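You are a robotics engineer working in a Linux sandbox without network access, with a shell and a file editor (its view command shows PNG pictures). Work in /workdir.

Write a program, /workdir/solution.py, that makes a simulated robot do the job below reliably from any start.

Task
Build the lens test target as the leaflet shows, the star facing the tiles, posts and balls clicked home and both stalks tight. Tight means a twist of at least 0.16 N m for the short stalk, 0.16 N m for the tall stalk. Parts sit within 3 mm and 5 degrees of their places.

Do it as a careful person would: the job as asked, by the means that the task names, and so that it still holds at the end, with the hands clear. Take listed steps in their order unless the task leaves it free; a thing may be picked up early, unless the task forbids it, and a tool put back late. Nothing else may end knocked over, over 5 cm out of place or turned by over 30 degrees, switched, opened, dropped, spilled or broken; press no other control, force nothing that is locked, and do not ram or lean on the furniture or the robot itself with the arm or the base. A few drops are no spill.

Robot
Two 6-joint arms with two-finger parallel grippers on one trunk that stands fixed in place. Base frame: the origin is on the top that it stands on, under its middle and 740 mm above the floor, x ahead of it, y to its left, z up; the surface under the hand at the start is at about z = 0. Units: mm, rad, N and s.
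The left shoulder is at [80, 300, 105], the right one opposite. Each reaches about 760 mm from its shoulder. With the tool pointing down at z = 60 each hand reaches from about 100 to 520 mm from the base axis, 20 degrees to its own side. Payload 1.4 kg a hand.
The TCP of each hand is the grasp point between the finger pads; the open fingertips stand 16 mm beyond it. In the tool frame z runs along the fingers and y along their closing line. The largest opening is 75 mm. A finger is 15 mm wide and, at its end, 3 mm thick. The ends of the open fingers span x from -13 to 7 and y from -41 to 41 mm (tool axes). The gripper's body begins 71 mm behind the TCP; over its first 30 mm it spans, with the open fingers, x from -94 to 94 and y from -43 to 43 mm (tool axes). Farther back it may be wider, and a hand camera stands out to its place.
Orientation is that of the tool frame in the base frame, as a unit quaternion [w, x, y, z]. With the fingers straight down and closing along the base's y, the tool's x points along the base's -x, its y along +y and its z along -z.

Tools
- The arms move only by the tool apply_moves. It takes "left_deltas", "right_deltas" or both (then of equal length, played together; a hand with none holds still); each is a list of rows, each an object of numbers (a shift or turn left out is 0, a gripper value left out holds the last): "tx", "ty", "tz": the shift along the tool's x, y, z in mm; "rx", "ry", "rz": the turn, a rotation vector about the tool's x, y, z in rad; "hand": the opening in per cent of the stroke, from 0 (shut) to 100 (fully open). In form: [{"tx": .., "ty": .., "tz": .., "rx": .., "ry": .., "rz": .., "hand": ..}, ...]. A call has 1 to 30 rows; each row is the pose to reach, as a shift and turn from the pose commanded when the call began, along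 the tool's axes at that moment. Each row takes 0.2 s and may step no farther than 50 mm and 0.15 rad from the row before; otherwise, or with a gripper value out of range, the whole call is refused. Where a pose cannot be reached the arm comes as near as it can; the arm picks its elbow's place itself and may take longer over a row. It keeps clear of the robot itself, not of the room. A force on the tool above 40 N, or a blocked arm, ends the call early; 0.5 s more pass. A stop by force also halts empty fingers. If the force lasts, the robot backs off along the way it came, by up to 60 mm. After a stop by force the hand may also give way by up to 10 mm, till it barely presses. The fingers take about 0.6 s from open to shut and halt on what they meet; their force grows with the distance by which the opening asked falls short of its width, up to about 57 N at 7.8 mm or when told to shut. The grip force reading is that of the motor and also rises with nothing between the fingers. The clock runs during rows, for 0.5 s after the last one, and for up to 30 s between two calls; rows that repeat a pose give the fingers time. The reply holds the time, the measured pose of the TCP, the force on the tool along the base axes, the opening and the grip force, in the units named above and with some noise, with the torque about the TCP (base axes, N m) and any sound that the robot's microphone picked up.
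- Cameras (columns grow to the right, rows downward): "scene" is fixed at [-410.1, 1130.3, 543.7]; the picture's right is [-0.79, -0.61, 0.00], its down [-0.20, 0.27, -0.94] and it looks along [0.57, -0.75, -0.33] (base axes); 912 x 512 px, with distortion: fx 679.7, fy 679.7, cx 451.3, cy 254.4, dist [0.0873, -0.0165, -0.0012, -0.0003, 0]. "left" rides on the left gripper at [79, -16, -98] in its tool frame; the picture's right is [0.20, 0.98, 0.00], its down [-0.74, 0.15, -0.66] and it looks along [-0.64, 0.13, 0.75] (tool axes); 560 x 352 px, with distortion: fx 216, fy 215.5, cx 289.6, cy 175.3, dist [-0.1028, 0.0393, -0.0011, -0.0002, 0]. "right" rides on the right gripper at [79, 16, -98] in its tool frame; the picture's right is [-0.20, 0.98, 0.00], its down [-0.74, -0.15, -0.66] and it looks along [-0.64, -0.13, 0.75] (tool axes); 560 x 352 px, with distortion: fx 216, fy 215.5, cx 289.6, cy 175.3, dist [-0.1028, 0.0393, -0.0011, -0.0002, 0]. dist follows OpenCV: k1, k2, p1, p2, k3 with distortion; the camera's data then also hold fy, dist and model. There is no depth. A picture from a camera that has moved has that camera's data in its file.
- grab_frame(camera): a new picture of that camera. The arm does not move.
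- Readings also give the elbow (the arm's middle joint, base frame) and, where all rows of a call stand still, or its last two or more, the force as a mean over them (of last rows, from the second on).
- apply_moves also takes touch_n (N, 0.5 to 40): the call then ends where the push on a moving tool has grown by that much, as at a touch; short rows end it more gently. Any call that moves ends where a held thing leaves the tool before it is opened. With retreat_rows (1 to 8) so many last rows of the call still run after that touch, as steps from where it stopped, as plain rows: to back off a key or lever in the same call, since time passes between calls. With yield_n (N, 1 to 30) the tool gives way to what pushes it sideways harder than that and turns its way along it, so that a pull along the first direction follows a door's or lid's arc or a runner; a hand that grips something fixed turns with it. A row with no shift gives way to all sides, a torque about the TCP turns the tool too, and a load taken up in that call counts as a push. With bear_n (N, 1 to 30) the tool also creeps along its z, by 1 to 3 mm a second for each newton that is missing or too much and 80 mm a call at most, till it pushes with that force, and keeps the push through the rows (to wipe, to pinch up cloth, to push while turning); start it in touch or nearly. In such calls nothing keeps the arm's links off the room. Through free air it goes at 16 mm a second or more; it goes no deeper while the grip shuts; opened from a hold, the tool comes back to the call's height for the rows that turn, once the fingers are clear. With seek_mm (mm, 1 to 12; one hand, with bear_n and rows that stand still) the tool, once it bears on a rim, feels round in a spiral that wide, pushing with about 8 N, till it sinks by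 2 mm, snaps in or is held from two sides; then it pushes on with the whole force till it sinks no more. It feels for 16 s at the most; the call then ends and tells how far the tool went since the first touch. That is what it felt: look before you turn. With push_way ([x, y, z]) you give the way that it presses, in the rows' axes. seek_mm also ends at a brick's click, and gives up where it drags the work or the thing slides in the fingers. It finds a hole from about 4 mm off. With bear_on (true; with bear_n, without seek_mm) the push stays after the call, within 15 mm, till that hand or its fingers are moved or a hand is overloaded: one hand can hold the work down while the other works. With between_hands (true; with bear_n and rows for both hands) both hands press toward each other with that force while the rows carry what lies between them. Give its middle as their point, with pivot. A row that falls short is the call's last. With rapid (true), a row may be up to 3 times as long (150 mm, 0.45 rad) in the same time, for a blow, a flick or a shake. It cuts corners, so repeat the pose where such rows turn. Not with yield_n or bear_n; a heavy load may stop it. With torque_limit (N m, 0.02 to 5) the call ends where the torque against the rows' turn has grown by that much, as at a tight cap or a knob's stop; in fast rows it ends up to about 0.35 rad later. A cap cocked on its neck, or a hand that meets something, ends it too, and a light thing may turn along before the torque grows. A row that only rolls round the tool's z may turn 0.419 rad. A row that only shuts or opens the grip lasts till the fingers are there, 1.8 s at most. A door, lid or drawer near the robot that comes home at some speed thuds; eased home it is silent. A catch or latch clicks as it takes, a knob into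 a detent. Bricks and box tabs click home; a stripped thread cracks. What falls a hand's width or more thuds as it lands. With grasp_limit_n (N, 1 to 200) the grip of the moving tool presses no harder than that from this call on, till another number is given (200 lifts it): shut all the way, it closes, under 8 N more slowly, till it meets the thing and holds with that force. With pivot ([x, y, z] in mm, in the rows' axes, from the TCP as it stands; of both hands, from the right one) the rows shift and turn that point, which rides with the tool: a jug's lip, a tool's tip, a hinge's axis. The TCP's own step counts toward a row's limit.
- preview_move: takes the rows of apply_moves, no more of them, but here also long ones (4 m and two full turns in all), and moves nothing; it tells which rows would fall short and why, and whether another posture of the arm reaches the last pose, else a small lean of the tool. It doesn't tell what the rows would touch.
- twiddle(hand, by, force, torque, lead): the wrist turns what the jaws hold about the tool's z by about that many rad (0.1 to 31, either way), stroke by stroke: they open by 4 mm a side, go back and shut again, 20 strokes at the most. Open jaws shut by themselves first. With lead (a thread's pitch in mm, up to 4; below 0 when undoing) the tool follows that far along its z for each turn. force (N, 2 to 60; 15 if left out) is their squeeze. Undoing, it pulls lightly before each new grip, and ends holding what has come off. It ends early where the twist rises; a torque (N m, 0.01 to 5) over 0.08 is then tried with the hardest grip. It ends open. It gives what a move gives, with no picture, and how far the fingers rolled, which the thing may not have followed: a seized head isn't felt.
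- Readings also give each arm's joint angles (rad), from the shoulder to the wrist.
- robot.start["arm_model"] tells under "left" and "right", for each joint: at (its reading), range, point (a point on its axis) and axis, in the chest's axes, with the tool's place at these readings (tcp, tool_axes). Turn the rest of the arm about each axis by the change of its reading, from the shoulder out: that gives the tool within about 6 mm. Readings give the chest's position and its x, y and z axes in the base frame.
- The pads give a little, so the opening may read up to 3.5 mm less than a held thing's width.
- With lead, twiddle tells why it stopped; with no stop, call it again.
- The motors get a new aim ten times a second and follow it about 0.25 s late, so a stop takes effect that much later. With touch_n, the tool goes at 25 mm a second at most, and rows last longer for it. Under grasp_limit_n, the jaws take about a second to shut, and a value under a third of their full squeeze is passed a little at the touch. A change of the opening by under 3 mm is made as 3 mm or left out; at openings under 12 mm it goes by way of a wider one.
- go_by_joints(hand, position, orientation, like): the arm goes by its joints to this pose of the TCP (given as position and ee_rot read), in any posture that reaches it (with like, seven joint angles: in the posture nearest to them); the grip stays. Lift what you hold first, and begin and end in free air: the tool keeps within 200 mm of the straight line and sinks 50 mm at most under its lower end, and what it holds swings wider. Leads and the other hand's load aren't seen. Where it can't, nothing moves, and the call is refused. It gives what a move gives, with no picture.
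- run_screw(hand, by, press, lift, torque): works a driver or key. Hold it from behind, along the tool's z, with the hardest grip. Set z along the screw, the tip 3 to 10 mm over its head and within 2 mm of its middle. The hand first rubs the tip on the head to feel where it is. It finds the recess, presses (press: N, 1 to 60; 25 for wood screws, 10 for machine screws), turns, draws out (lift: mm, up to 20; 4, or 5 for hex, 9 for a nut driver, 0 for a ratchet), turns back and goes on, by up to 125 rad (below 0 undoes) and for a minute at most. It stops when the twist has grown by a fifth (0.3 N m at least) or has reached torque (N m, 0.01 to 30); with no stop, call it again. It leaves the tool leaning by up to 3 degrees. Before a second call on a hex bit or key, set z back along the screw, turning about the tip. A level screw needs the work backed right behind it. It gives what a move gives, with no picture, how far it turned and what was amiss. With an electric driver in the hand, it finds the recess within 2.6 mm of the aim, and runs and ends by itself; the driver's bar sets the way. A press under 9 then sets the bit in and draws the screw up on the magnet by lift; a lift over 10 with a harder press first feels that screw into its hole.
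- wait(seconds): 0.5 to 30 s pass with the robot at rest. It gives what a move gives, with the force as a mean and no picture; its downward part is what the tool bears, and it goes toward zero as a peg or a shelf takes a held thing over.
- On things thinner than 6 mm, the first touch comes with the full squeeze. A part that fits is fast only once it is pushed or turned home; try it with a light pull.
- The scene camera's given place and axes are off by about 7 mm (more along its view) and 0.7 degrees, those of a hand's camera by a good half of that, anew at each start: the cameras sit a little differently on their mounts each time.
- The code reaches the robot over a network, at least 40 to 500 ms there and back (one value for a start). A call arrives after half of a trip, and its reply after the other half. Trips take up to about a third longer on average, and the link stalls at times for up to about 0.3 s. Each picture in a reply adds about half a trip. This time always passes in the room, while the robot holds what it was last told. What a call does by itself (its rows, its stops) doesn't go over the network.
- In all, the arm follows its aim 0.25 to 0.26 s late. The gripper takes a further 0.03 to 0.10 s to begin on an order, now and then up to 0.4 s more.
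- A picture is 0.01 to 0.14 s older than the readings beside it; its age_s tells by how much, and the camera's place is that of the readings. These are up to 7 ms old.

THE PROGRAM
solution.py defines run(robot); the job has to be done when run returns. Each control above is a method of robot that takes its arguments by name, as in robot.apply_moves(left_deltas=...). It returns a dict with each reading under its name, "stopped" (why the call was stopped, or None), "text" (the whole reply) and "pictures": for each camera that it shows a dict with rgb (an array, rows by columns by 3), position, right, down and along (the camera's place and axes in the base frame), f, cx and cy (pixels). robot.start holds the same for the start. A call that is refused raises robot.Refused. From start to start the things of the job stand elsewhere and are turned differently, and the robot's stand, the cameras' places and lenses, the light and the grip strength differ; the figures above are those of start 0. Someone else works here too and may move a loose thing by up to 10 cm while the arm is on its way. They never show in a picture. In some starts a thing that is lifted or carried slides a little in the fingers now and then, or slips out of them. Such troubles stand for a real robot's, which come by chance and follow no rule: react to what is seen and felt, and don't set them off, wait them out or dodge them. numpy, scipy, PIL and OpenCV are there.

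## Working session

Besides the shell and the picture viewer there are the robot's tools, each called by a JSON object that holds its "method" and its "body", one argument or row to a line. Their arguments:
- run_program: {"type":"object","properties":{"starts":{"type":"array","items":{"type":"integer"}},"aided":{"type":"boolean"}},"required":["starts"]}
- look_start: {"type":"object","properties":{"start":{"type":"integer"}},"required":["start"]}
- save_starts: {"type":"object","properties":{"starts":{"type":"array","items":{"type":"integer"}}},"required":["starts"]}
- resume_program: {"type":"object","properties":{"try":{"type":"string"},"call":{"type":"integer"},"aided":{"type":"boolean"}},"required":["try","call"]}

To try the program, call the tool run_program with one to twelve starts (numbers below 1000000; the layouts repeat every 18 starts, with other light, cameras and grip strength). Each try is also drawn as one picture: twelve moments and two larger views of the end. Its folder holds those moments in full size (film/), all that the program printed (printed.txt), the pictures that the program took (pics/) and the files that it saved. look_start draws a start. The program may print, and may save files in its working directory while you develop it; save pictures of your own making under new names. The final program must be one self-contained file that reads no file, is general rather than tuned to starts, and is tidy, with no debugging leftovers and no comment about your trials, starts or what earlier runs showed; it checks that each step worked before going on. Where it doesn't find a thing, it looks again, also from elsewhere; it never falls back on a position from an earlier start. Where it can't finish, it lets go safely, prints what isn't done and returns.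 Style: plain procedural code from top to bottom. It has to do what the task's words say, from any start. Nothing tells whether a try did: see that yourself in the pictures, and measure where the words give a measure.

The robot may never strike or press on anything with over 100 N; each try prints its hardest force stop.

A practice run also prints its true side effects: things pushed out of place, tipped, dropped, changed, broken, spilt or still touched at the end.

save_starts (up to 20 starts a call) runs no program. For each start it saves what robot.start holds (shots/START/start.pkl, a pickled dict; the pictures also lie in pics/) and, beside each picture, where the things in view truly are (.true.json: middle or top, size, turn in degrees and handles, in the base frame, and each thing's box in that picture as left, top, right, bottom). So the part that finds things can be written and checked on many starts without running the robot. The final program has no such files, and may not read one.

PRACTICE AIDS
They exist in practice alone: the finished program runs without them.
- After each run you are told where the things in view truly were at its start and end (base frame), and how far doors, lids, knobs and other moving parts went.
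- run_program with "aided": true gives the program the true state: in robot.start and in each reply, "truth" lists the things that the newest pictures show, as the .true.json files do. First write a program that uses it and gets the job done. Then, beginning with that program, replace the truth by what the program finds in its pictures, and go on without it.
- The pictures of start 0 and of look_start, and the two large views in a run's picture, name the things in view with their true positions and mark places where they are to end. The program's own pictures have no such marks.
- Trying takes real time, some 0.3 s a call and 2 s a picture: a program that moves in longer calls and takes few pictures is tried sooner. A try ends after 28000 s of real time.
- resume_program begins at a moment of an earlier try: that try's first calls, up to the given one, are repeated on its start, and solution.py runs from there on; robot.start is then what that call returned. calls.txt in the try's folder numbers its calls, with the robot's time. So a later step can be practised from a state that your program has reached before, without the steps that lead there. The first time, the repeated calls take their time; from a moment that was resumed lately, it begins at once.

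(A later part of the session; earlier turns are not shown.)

View /tmp/e1.png

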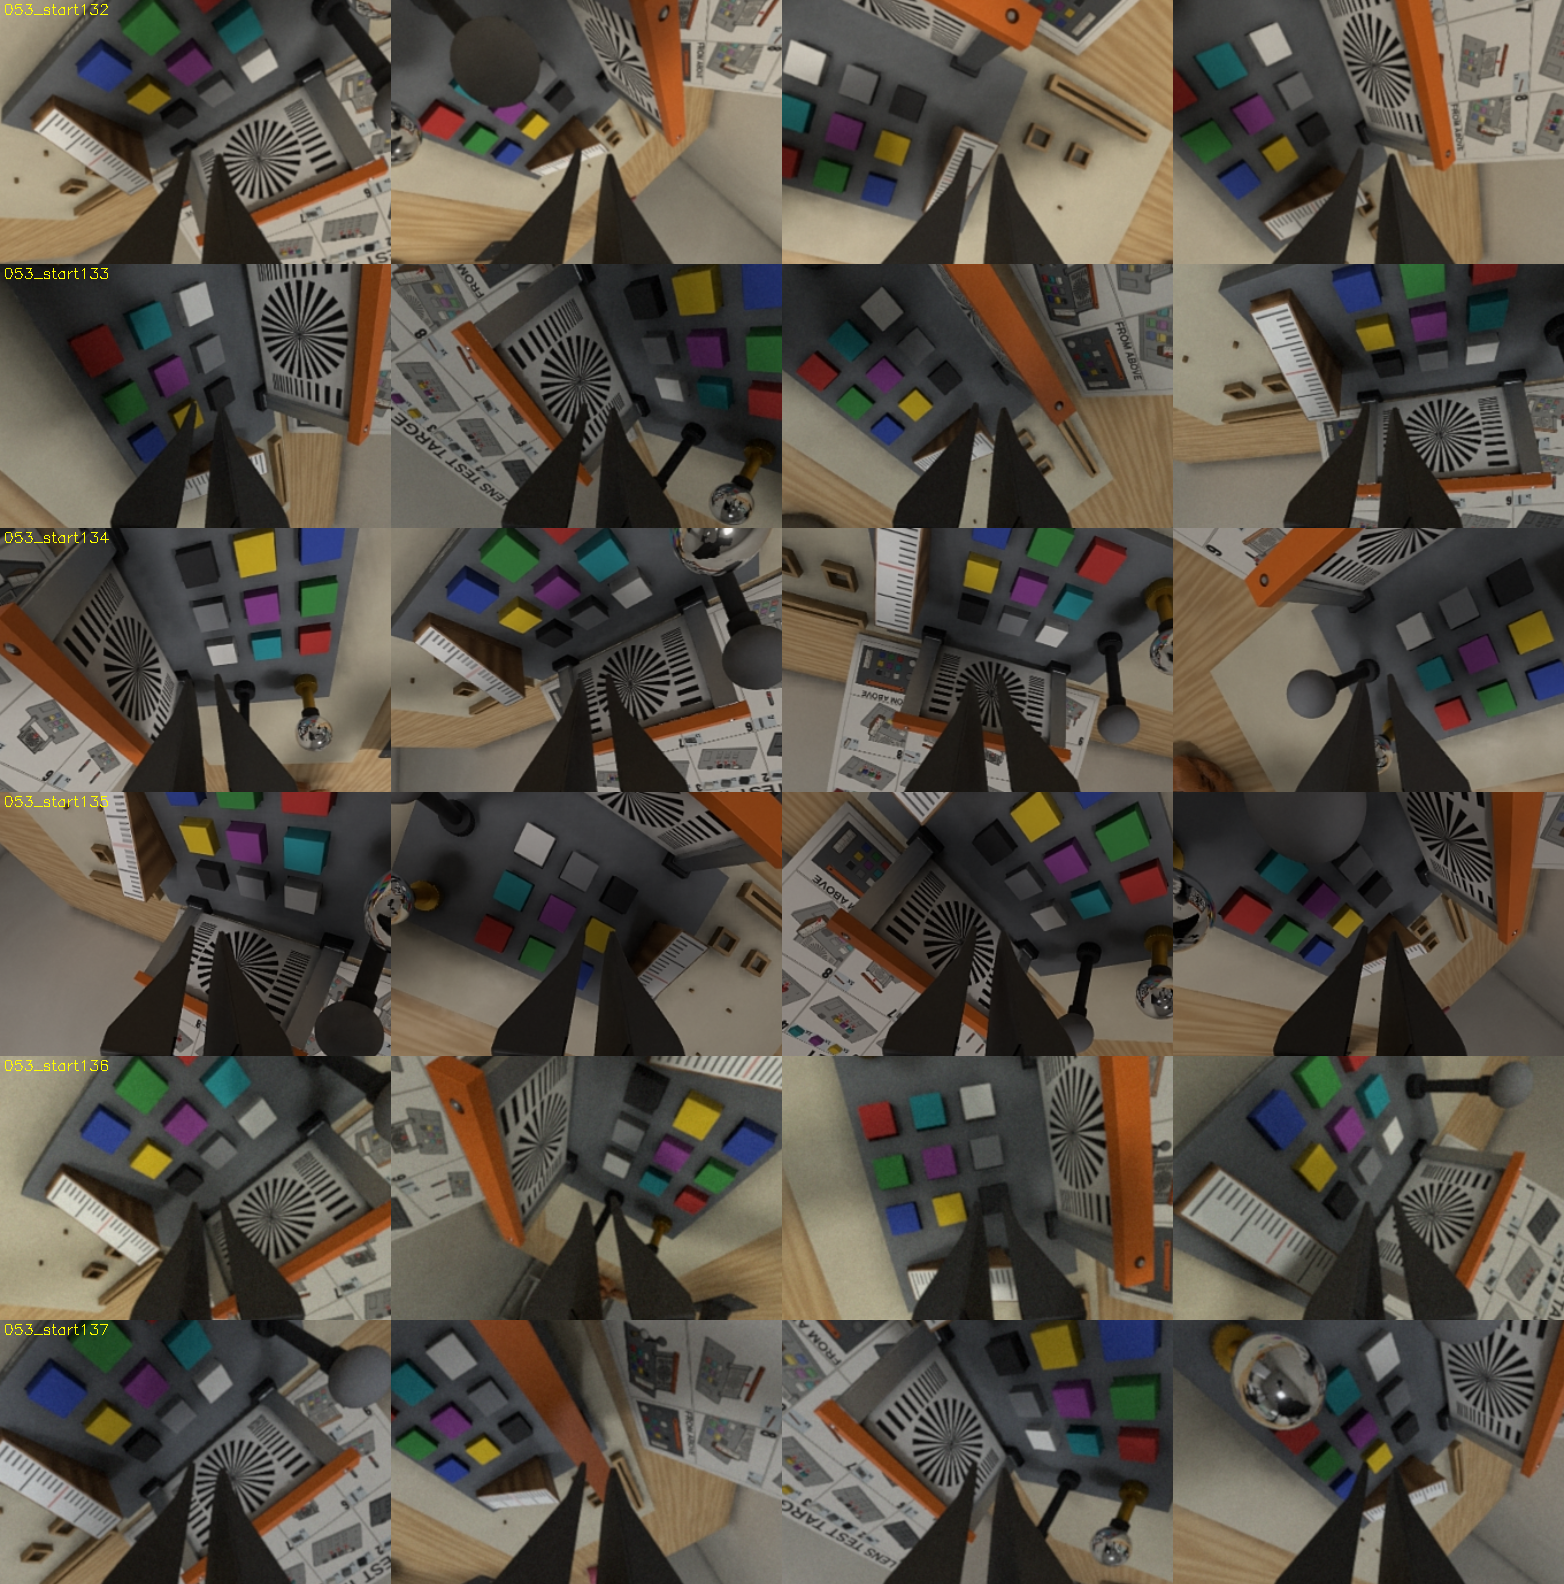

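View /tmp/e2.png

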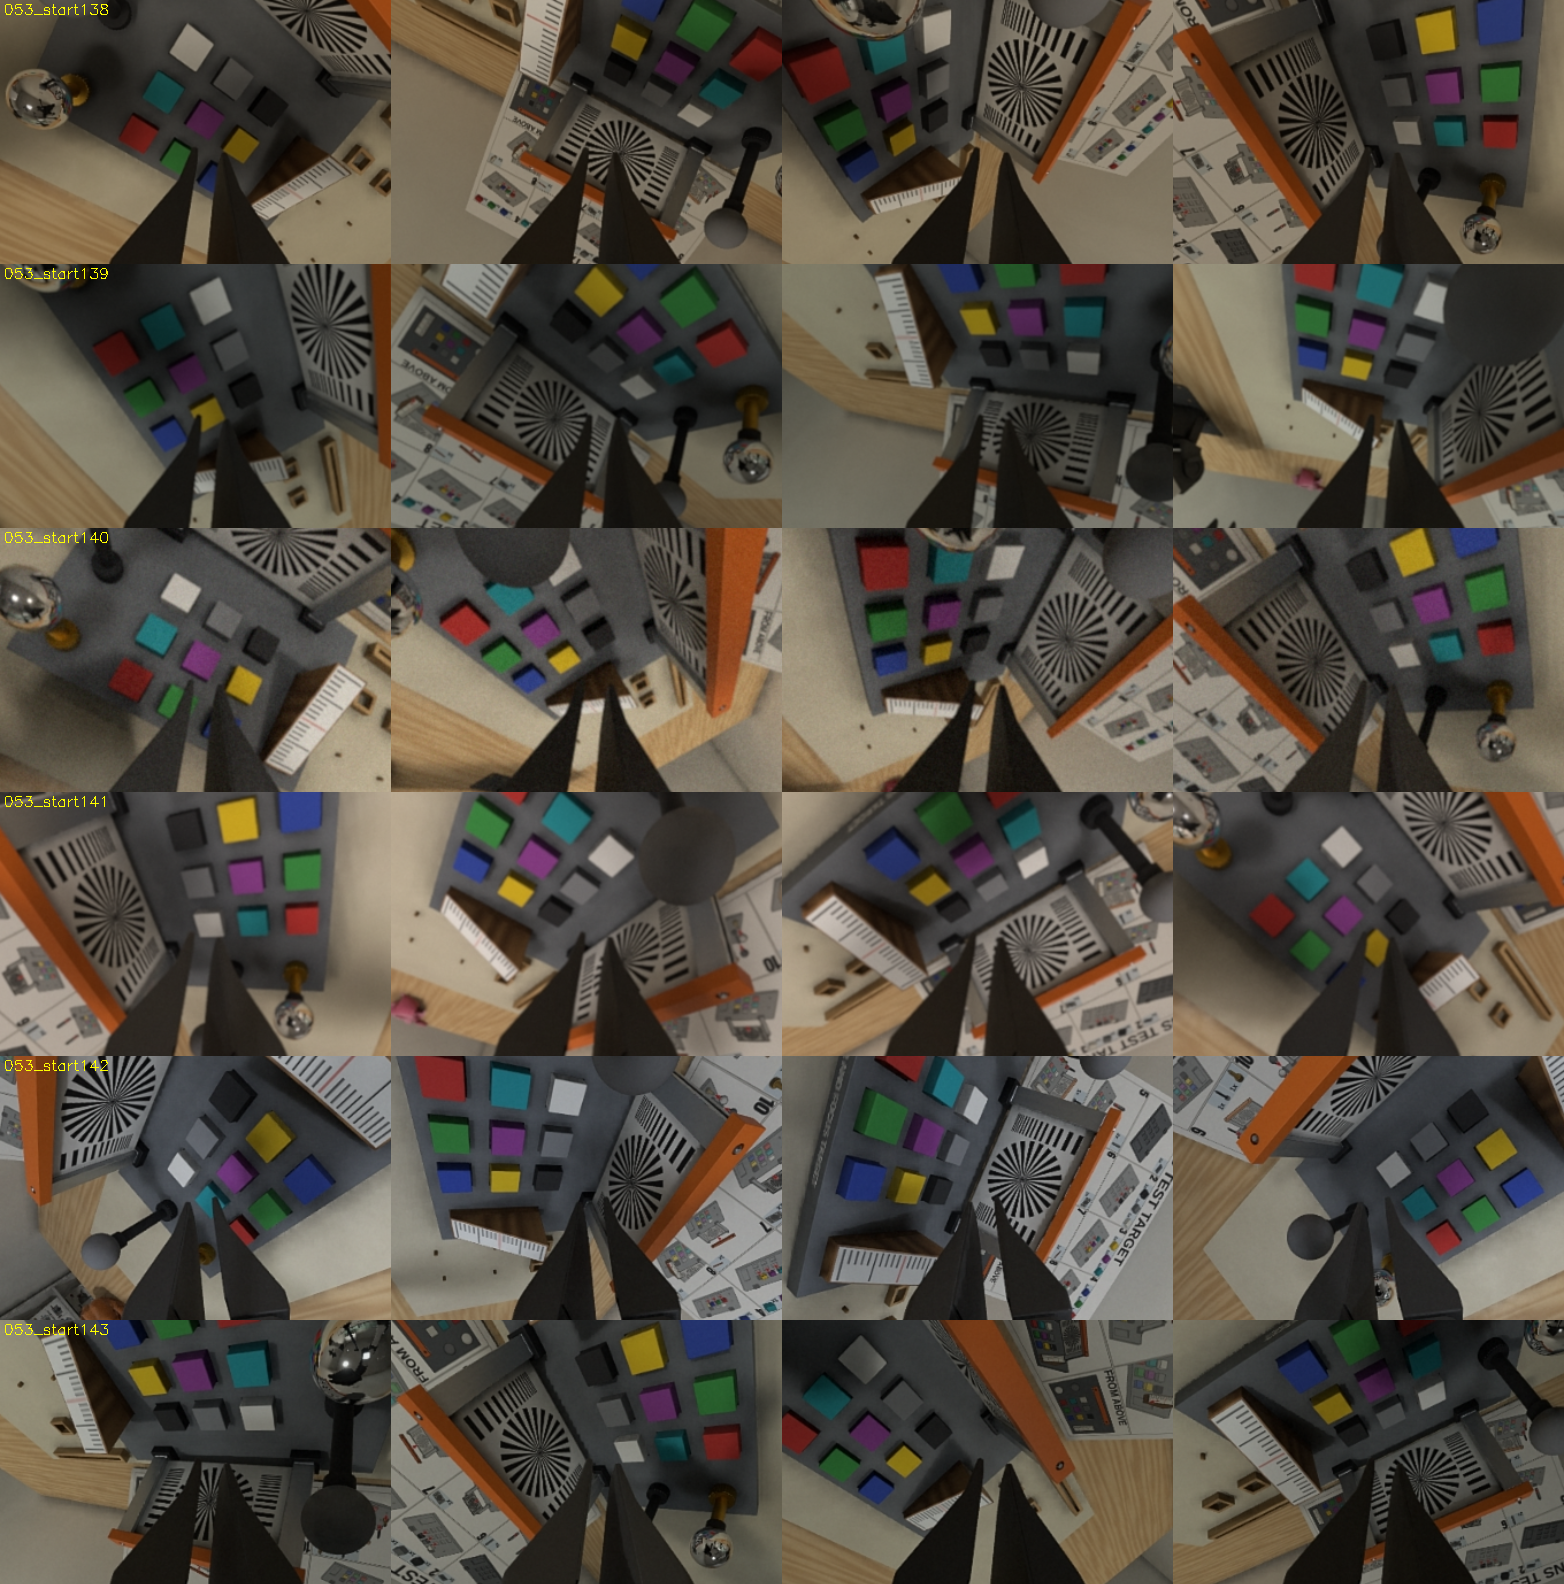

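View /workdir/runs/053_start136/film.png

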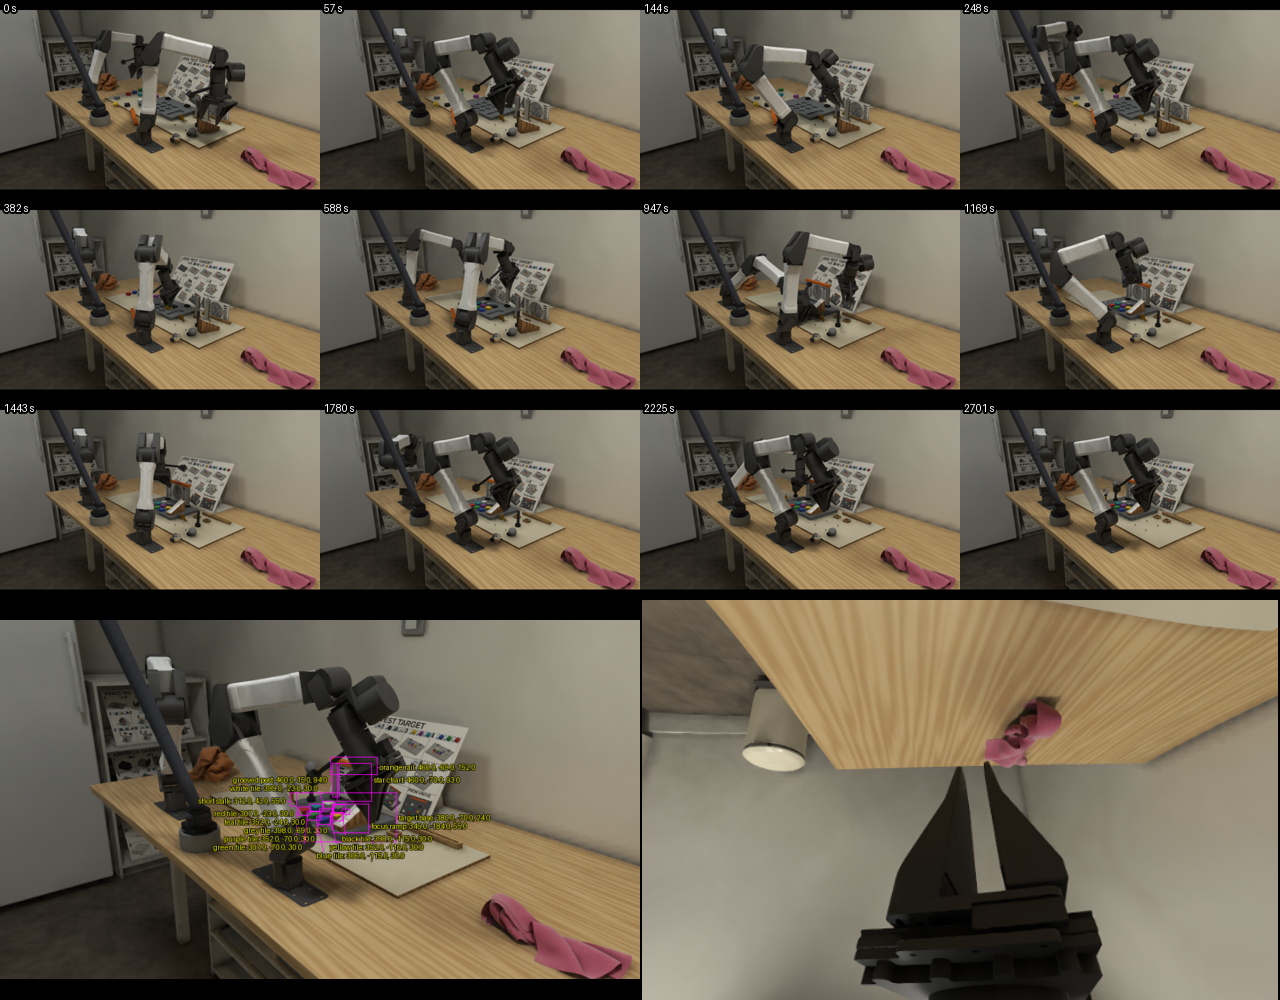

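```bash
cd /workdir; grep -n "def push_home" -A42 solution.py; head -c 600 runs/053_start136/calls.txt; echo; grep -c -i click runs/053_start136/calls.txt; python3 - <<'EOF'
import glob,cv2,numpy as np
d='/workdir/runs/053_start136/'
fs=sorted(glob.glob(d+'pics/*.png')+glob.glob(d+'pics/*.jpg'),key=lambda f:int(f.split('/')[-1].split('_')[0]))
fs=[f for f in fs if 'scene' not in f][-9:]
ims=[cv2.imread(f) for f in fs];print([f.split('/')[-1] for f in fs])
cv2.imwrite('/tmp/b.png',np.vstack([np.hstack(ims[i:i+3]) for i in (0,3,6)]))
EOF
```

```text
2453:def push_home(world, part):
2454-    """Presses a post or a ball from above with the fingertips, one on each side of its top, till it clicks."""
2455-    top = (POST_HEIGHT if part.kind == "post" else BALL_MIDDLE + 18) * EZ
2456-    grips = np.array([grip[0] for grip in pinches((0,), 0, [(*top, 14.6, 0)], range(-30, 31, 10))])
2457-    paths = (turned_alike(part, np.eye(4))[:, None] @ grips).reshape(-1, 1, 4, 4)
2458-    arm, (tool,) = approach(world, part, paths, np.concatenate([paths, backed(paths, STANDOFF)], 1), 12)
2459-    snaps = world.snaps
2460-    glide(world, arm, shifted(tool, 6 * EZ))
2461-    settle(world, arm, shifted(tool, 6 * EZ), 1.4)
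2462-    glide(world, arm, tool, 3)
2463-    press(world, arm, tool, carry(tool, (-1, 0, 14.6)), range(4, 37, 4))
2464-    drive_to(world, arm, shifted(tool, 25 * EZ), 12)
2465-    part.fast = world.snaps > snaps
2466-    if not part.fast:
2467-        check_seated(world, part, [])
2468-        raise Failed(f"the {part.name} does not click home")
2469-
2470-
2471-def tighten(world, part):
2472-    """Takes a stalk by its knurled foot and turns it in small steps, till the twist shows that it is tight.
2473-    A stroke with open fingers tells how much of that twist is the joints' friction."""
2474-    grips = np.array([grip[0] for grip in pinches(np.arange(0, 360, 7.5), FOOT_WIDTH, [(0, 0, 9, 9, 0)], range(0, 46, 5))])
2475-    grips = grips[room(carry(grips, BODY_SPHERES[:, :3]), BODY_SPHERES[:, 3], [(part.form, np.eye(4))]) > 8]
2476-    paths, opening = spin(EZ, -np.arange(8) * 3 * DEG) @ grips[:, None], FOOT_WIDTH + 11
2477-    marks = paths[:, [0, 3, 7]]
2478-    arm, path = approach(world, part, paths, np.concatenate([marks, backed(marks, 18), backed(marks, STANDOFF)], 1), opening)
2479-    rows = joints_for(arm, path)[0]
2480-    pinch(world, arm, path[0], FOOT_WIDTH, part.name)
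2481-    set_fingers(world, arm, opening)
2482-    idle = np.mean([drive(world, arm, row, 2)[arm.name + "_moment"][2] for row in rows[:5]][2:])
2483-    for stroke in range(20):
2484-        retrace(world, arm, rows[::-2])
2485-        drive(world, arm, rows[0], 2)
2486-        set_fingers(world, arm, 0)
2487-        twists = []
2488-        while len(twists) < len(rows) - 1 and max(twists, default=0) < 2 * TIGHT:
2489-            twists.append(drive(world, arm, rows[1 + len(twists)], 2)[arm.name + "_moment"][2] - idle)
2490-        set_fingers(world, arm, opening)
2491-        part.fast = max(twists) >= 2 * TIGHT or stroke > 1 and np.median(twists) > 1.25 * TIGHT
2492-        if part.fast:
2493-            break
2494-    glide(world, arm, backed(tool_now(arm), 30))
2495-    if not part.fast:
1 1.9 s apply_moves
2 3.8 s apply_moves
3 6.8 s apply_moves
4 9.7 s apply_moves
5 10.0 s grab_frame
6 13.8 s apply_moves
7 14.1 s grab_frame
8 16.5 s apply_moves
9 16.8 s grab_frame
10 19.2 s apply_moves
11 19.5 s grab_frame
12 22.5 s apply_moves
13 22.8 s grab_frame
14 25.8 s apply_moves
15 26.2 s grab_frame
16 28.6 s apply_moves
17 28.9 s grab_frame
18 33.1 s apply_moves
19 37.2 s apply_moves
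20 37.5 s grab_frame
21 41.3 s apply_moves
22 45.2 s apply_moves
23 45.5 s grab_frame
24 49.5 s apply_moves
25 49.8 s grab_frame
26 53.7 s apply_moves
27 57.1 s apply_moves
28 61.0 s apply_moves
29 61.2
0
['1274_right.png', '1275_left.png', '1278_left.png', '1279_right.png', '1282_left.png', '1293_right.png', '1295_right.png', '1298_right.png', '1300_right.png']
```

View /tmp/b.png

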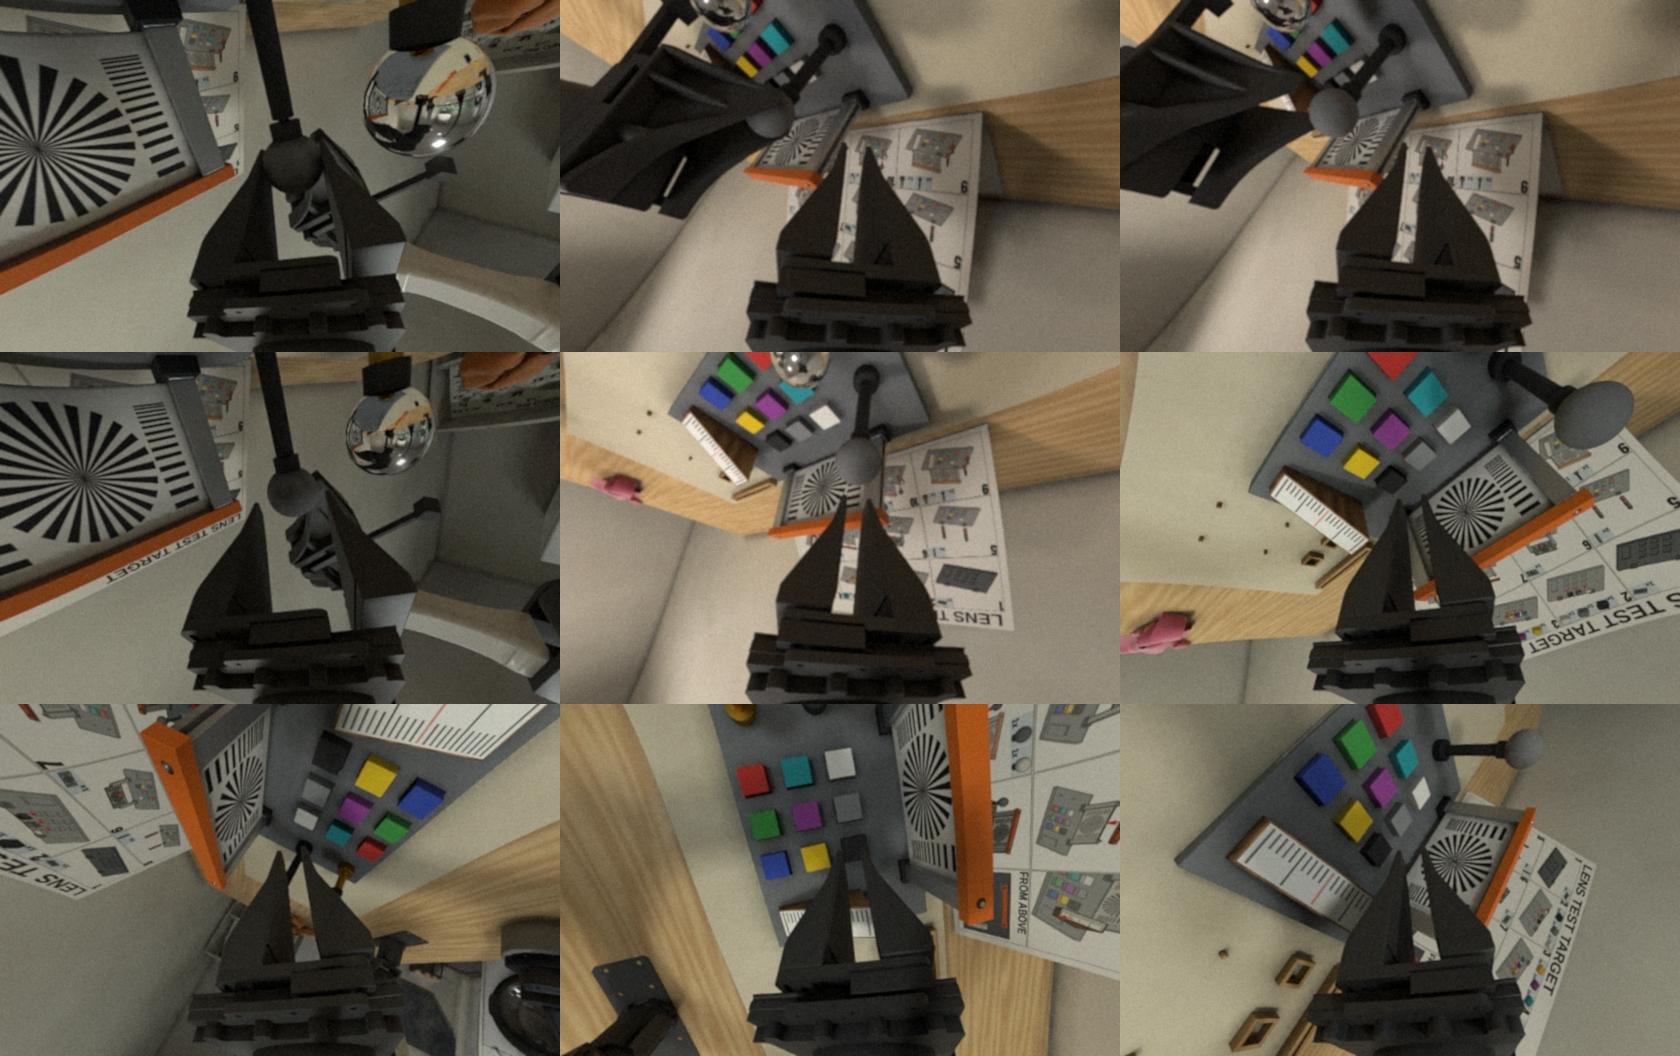

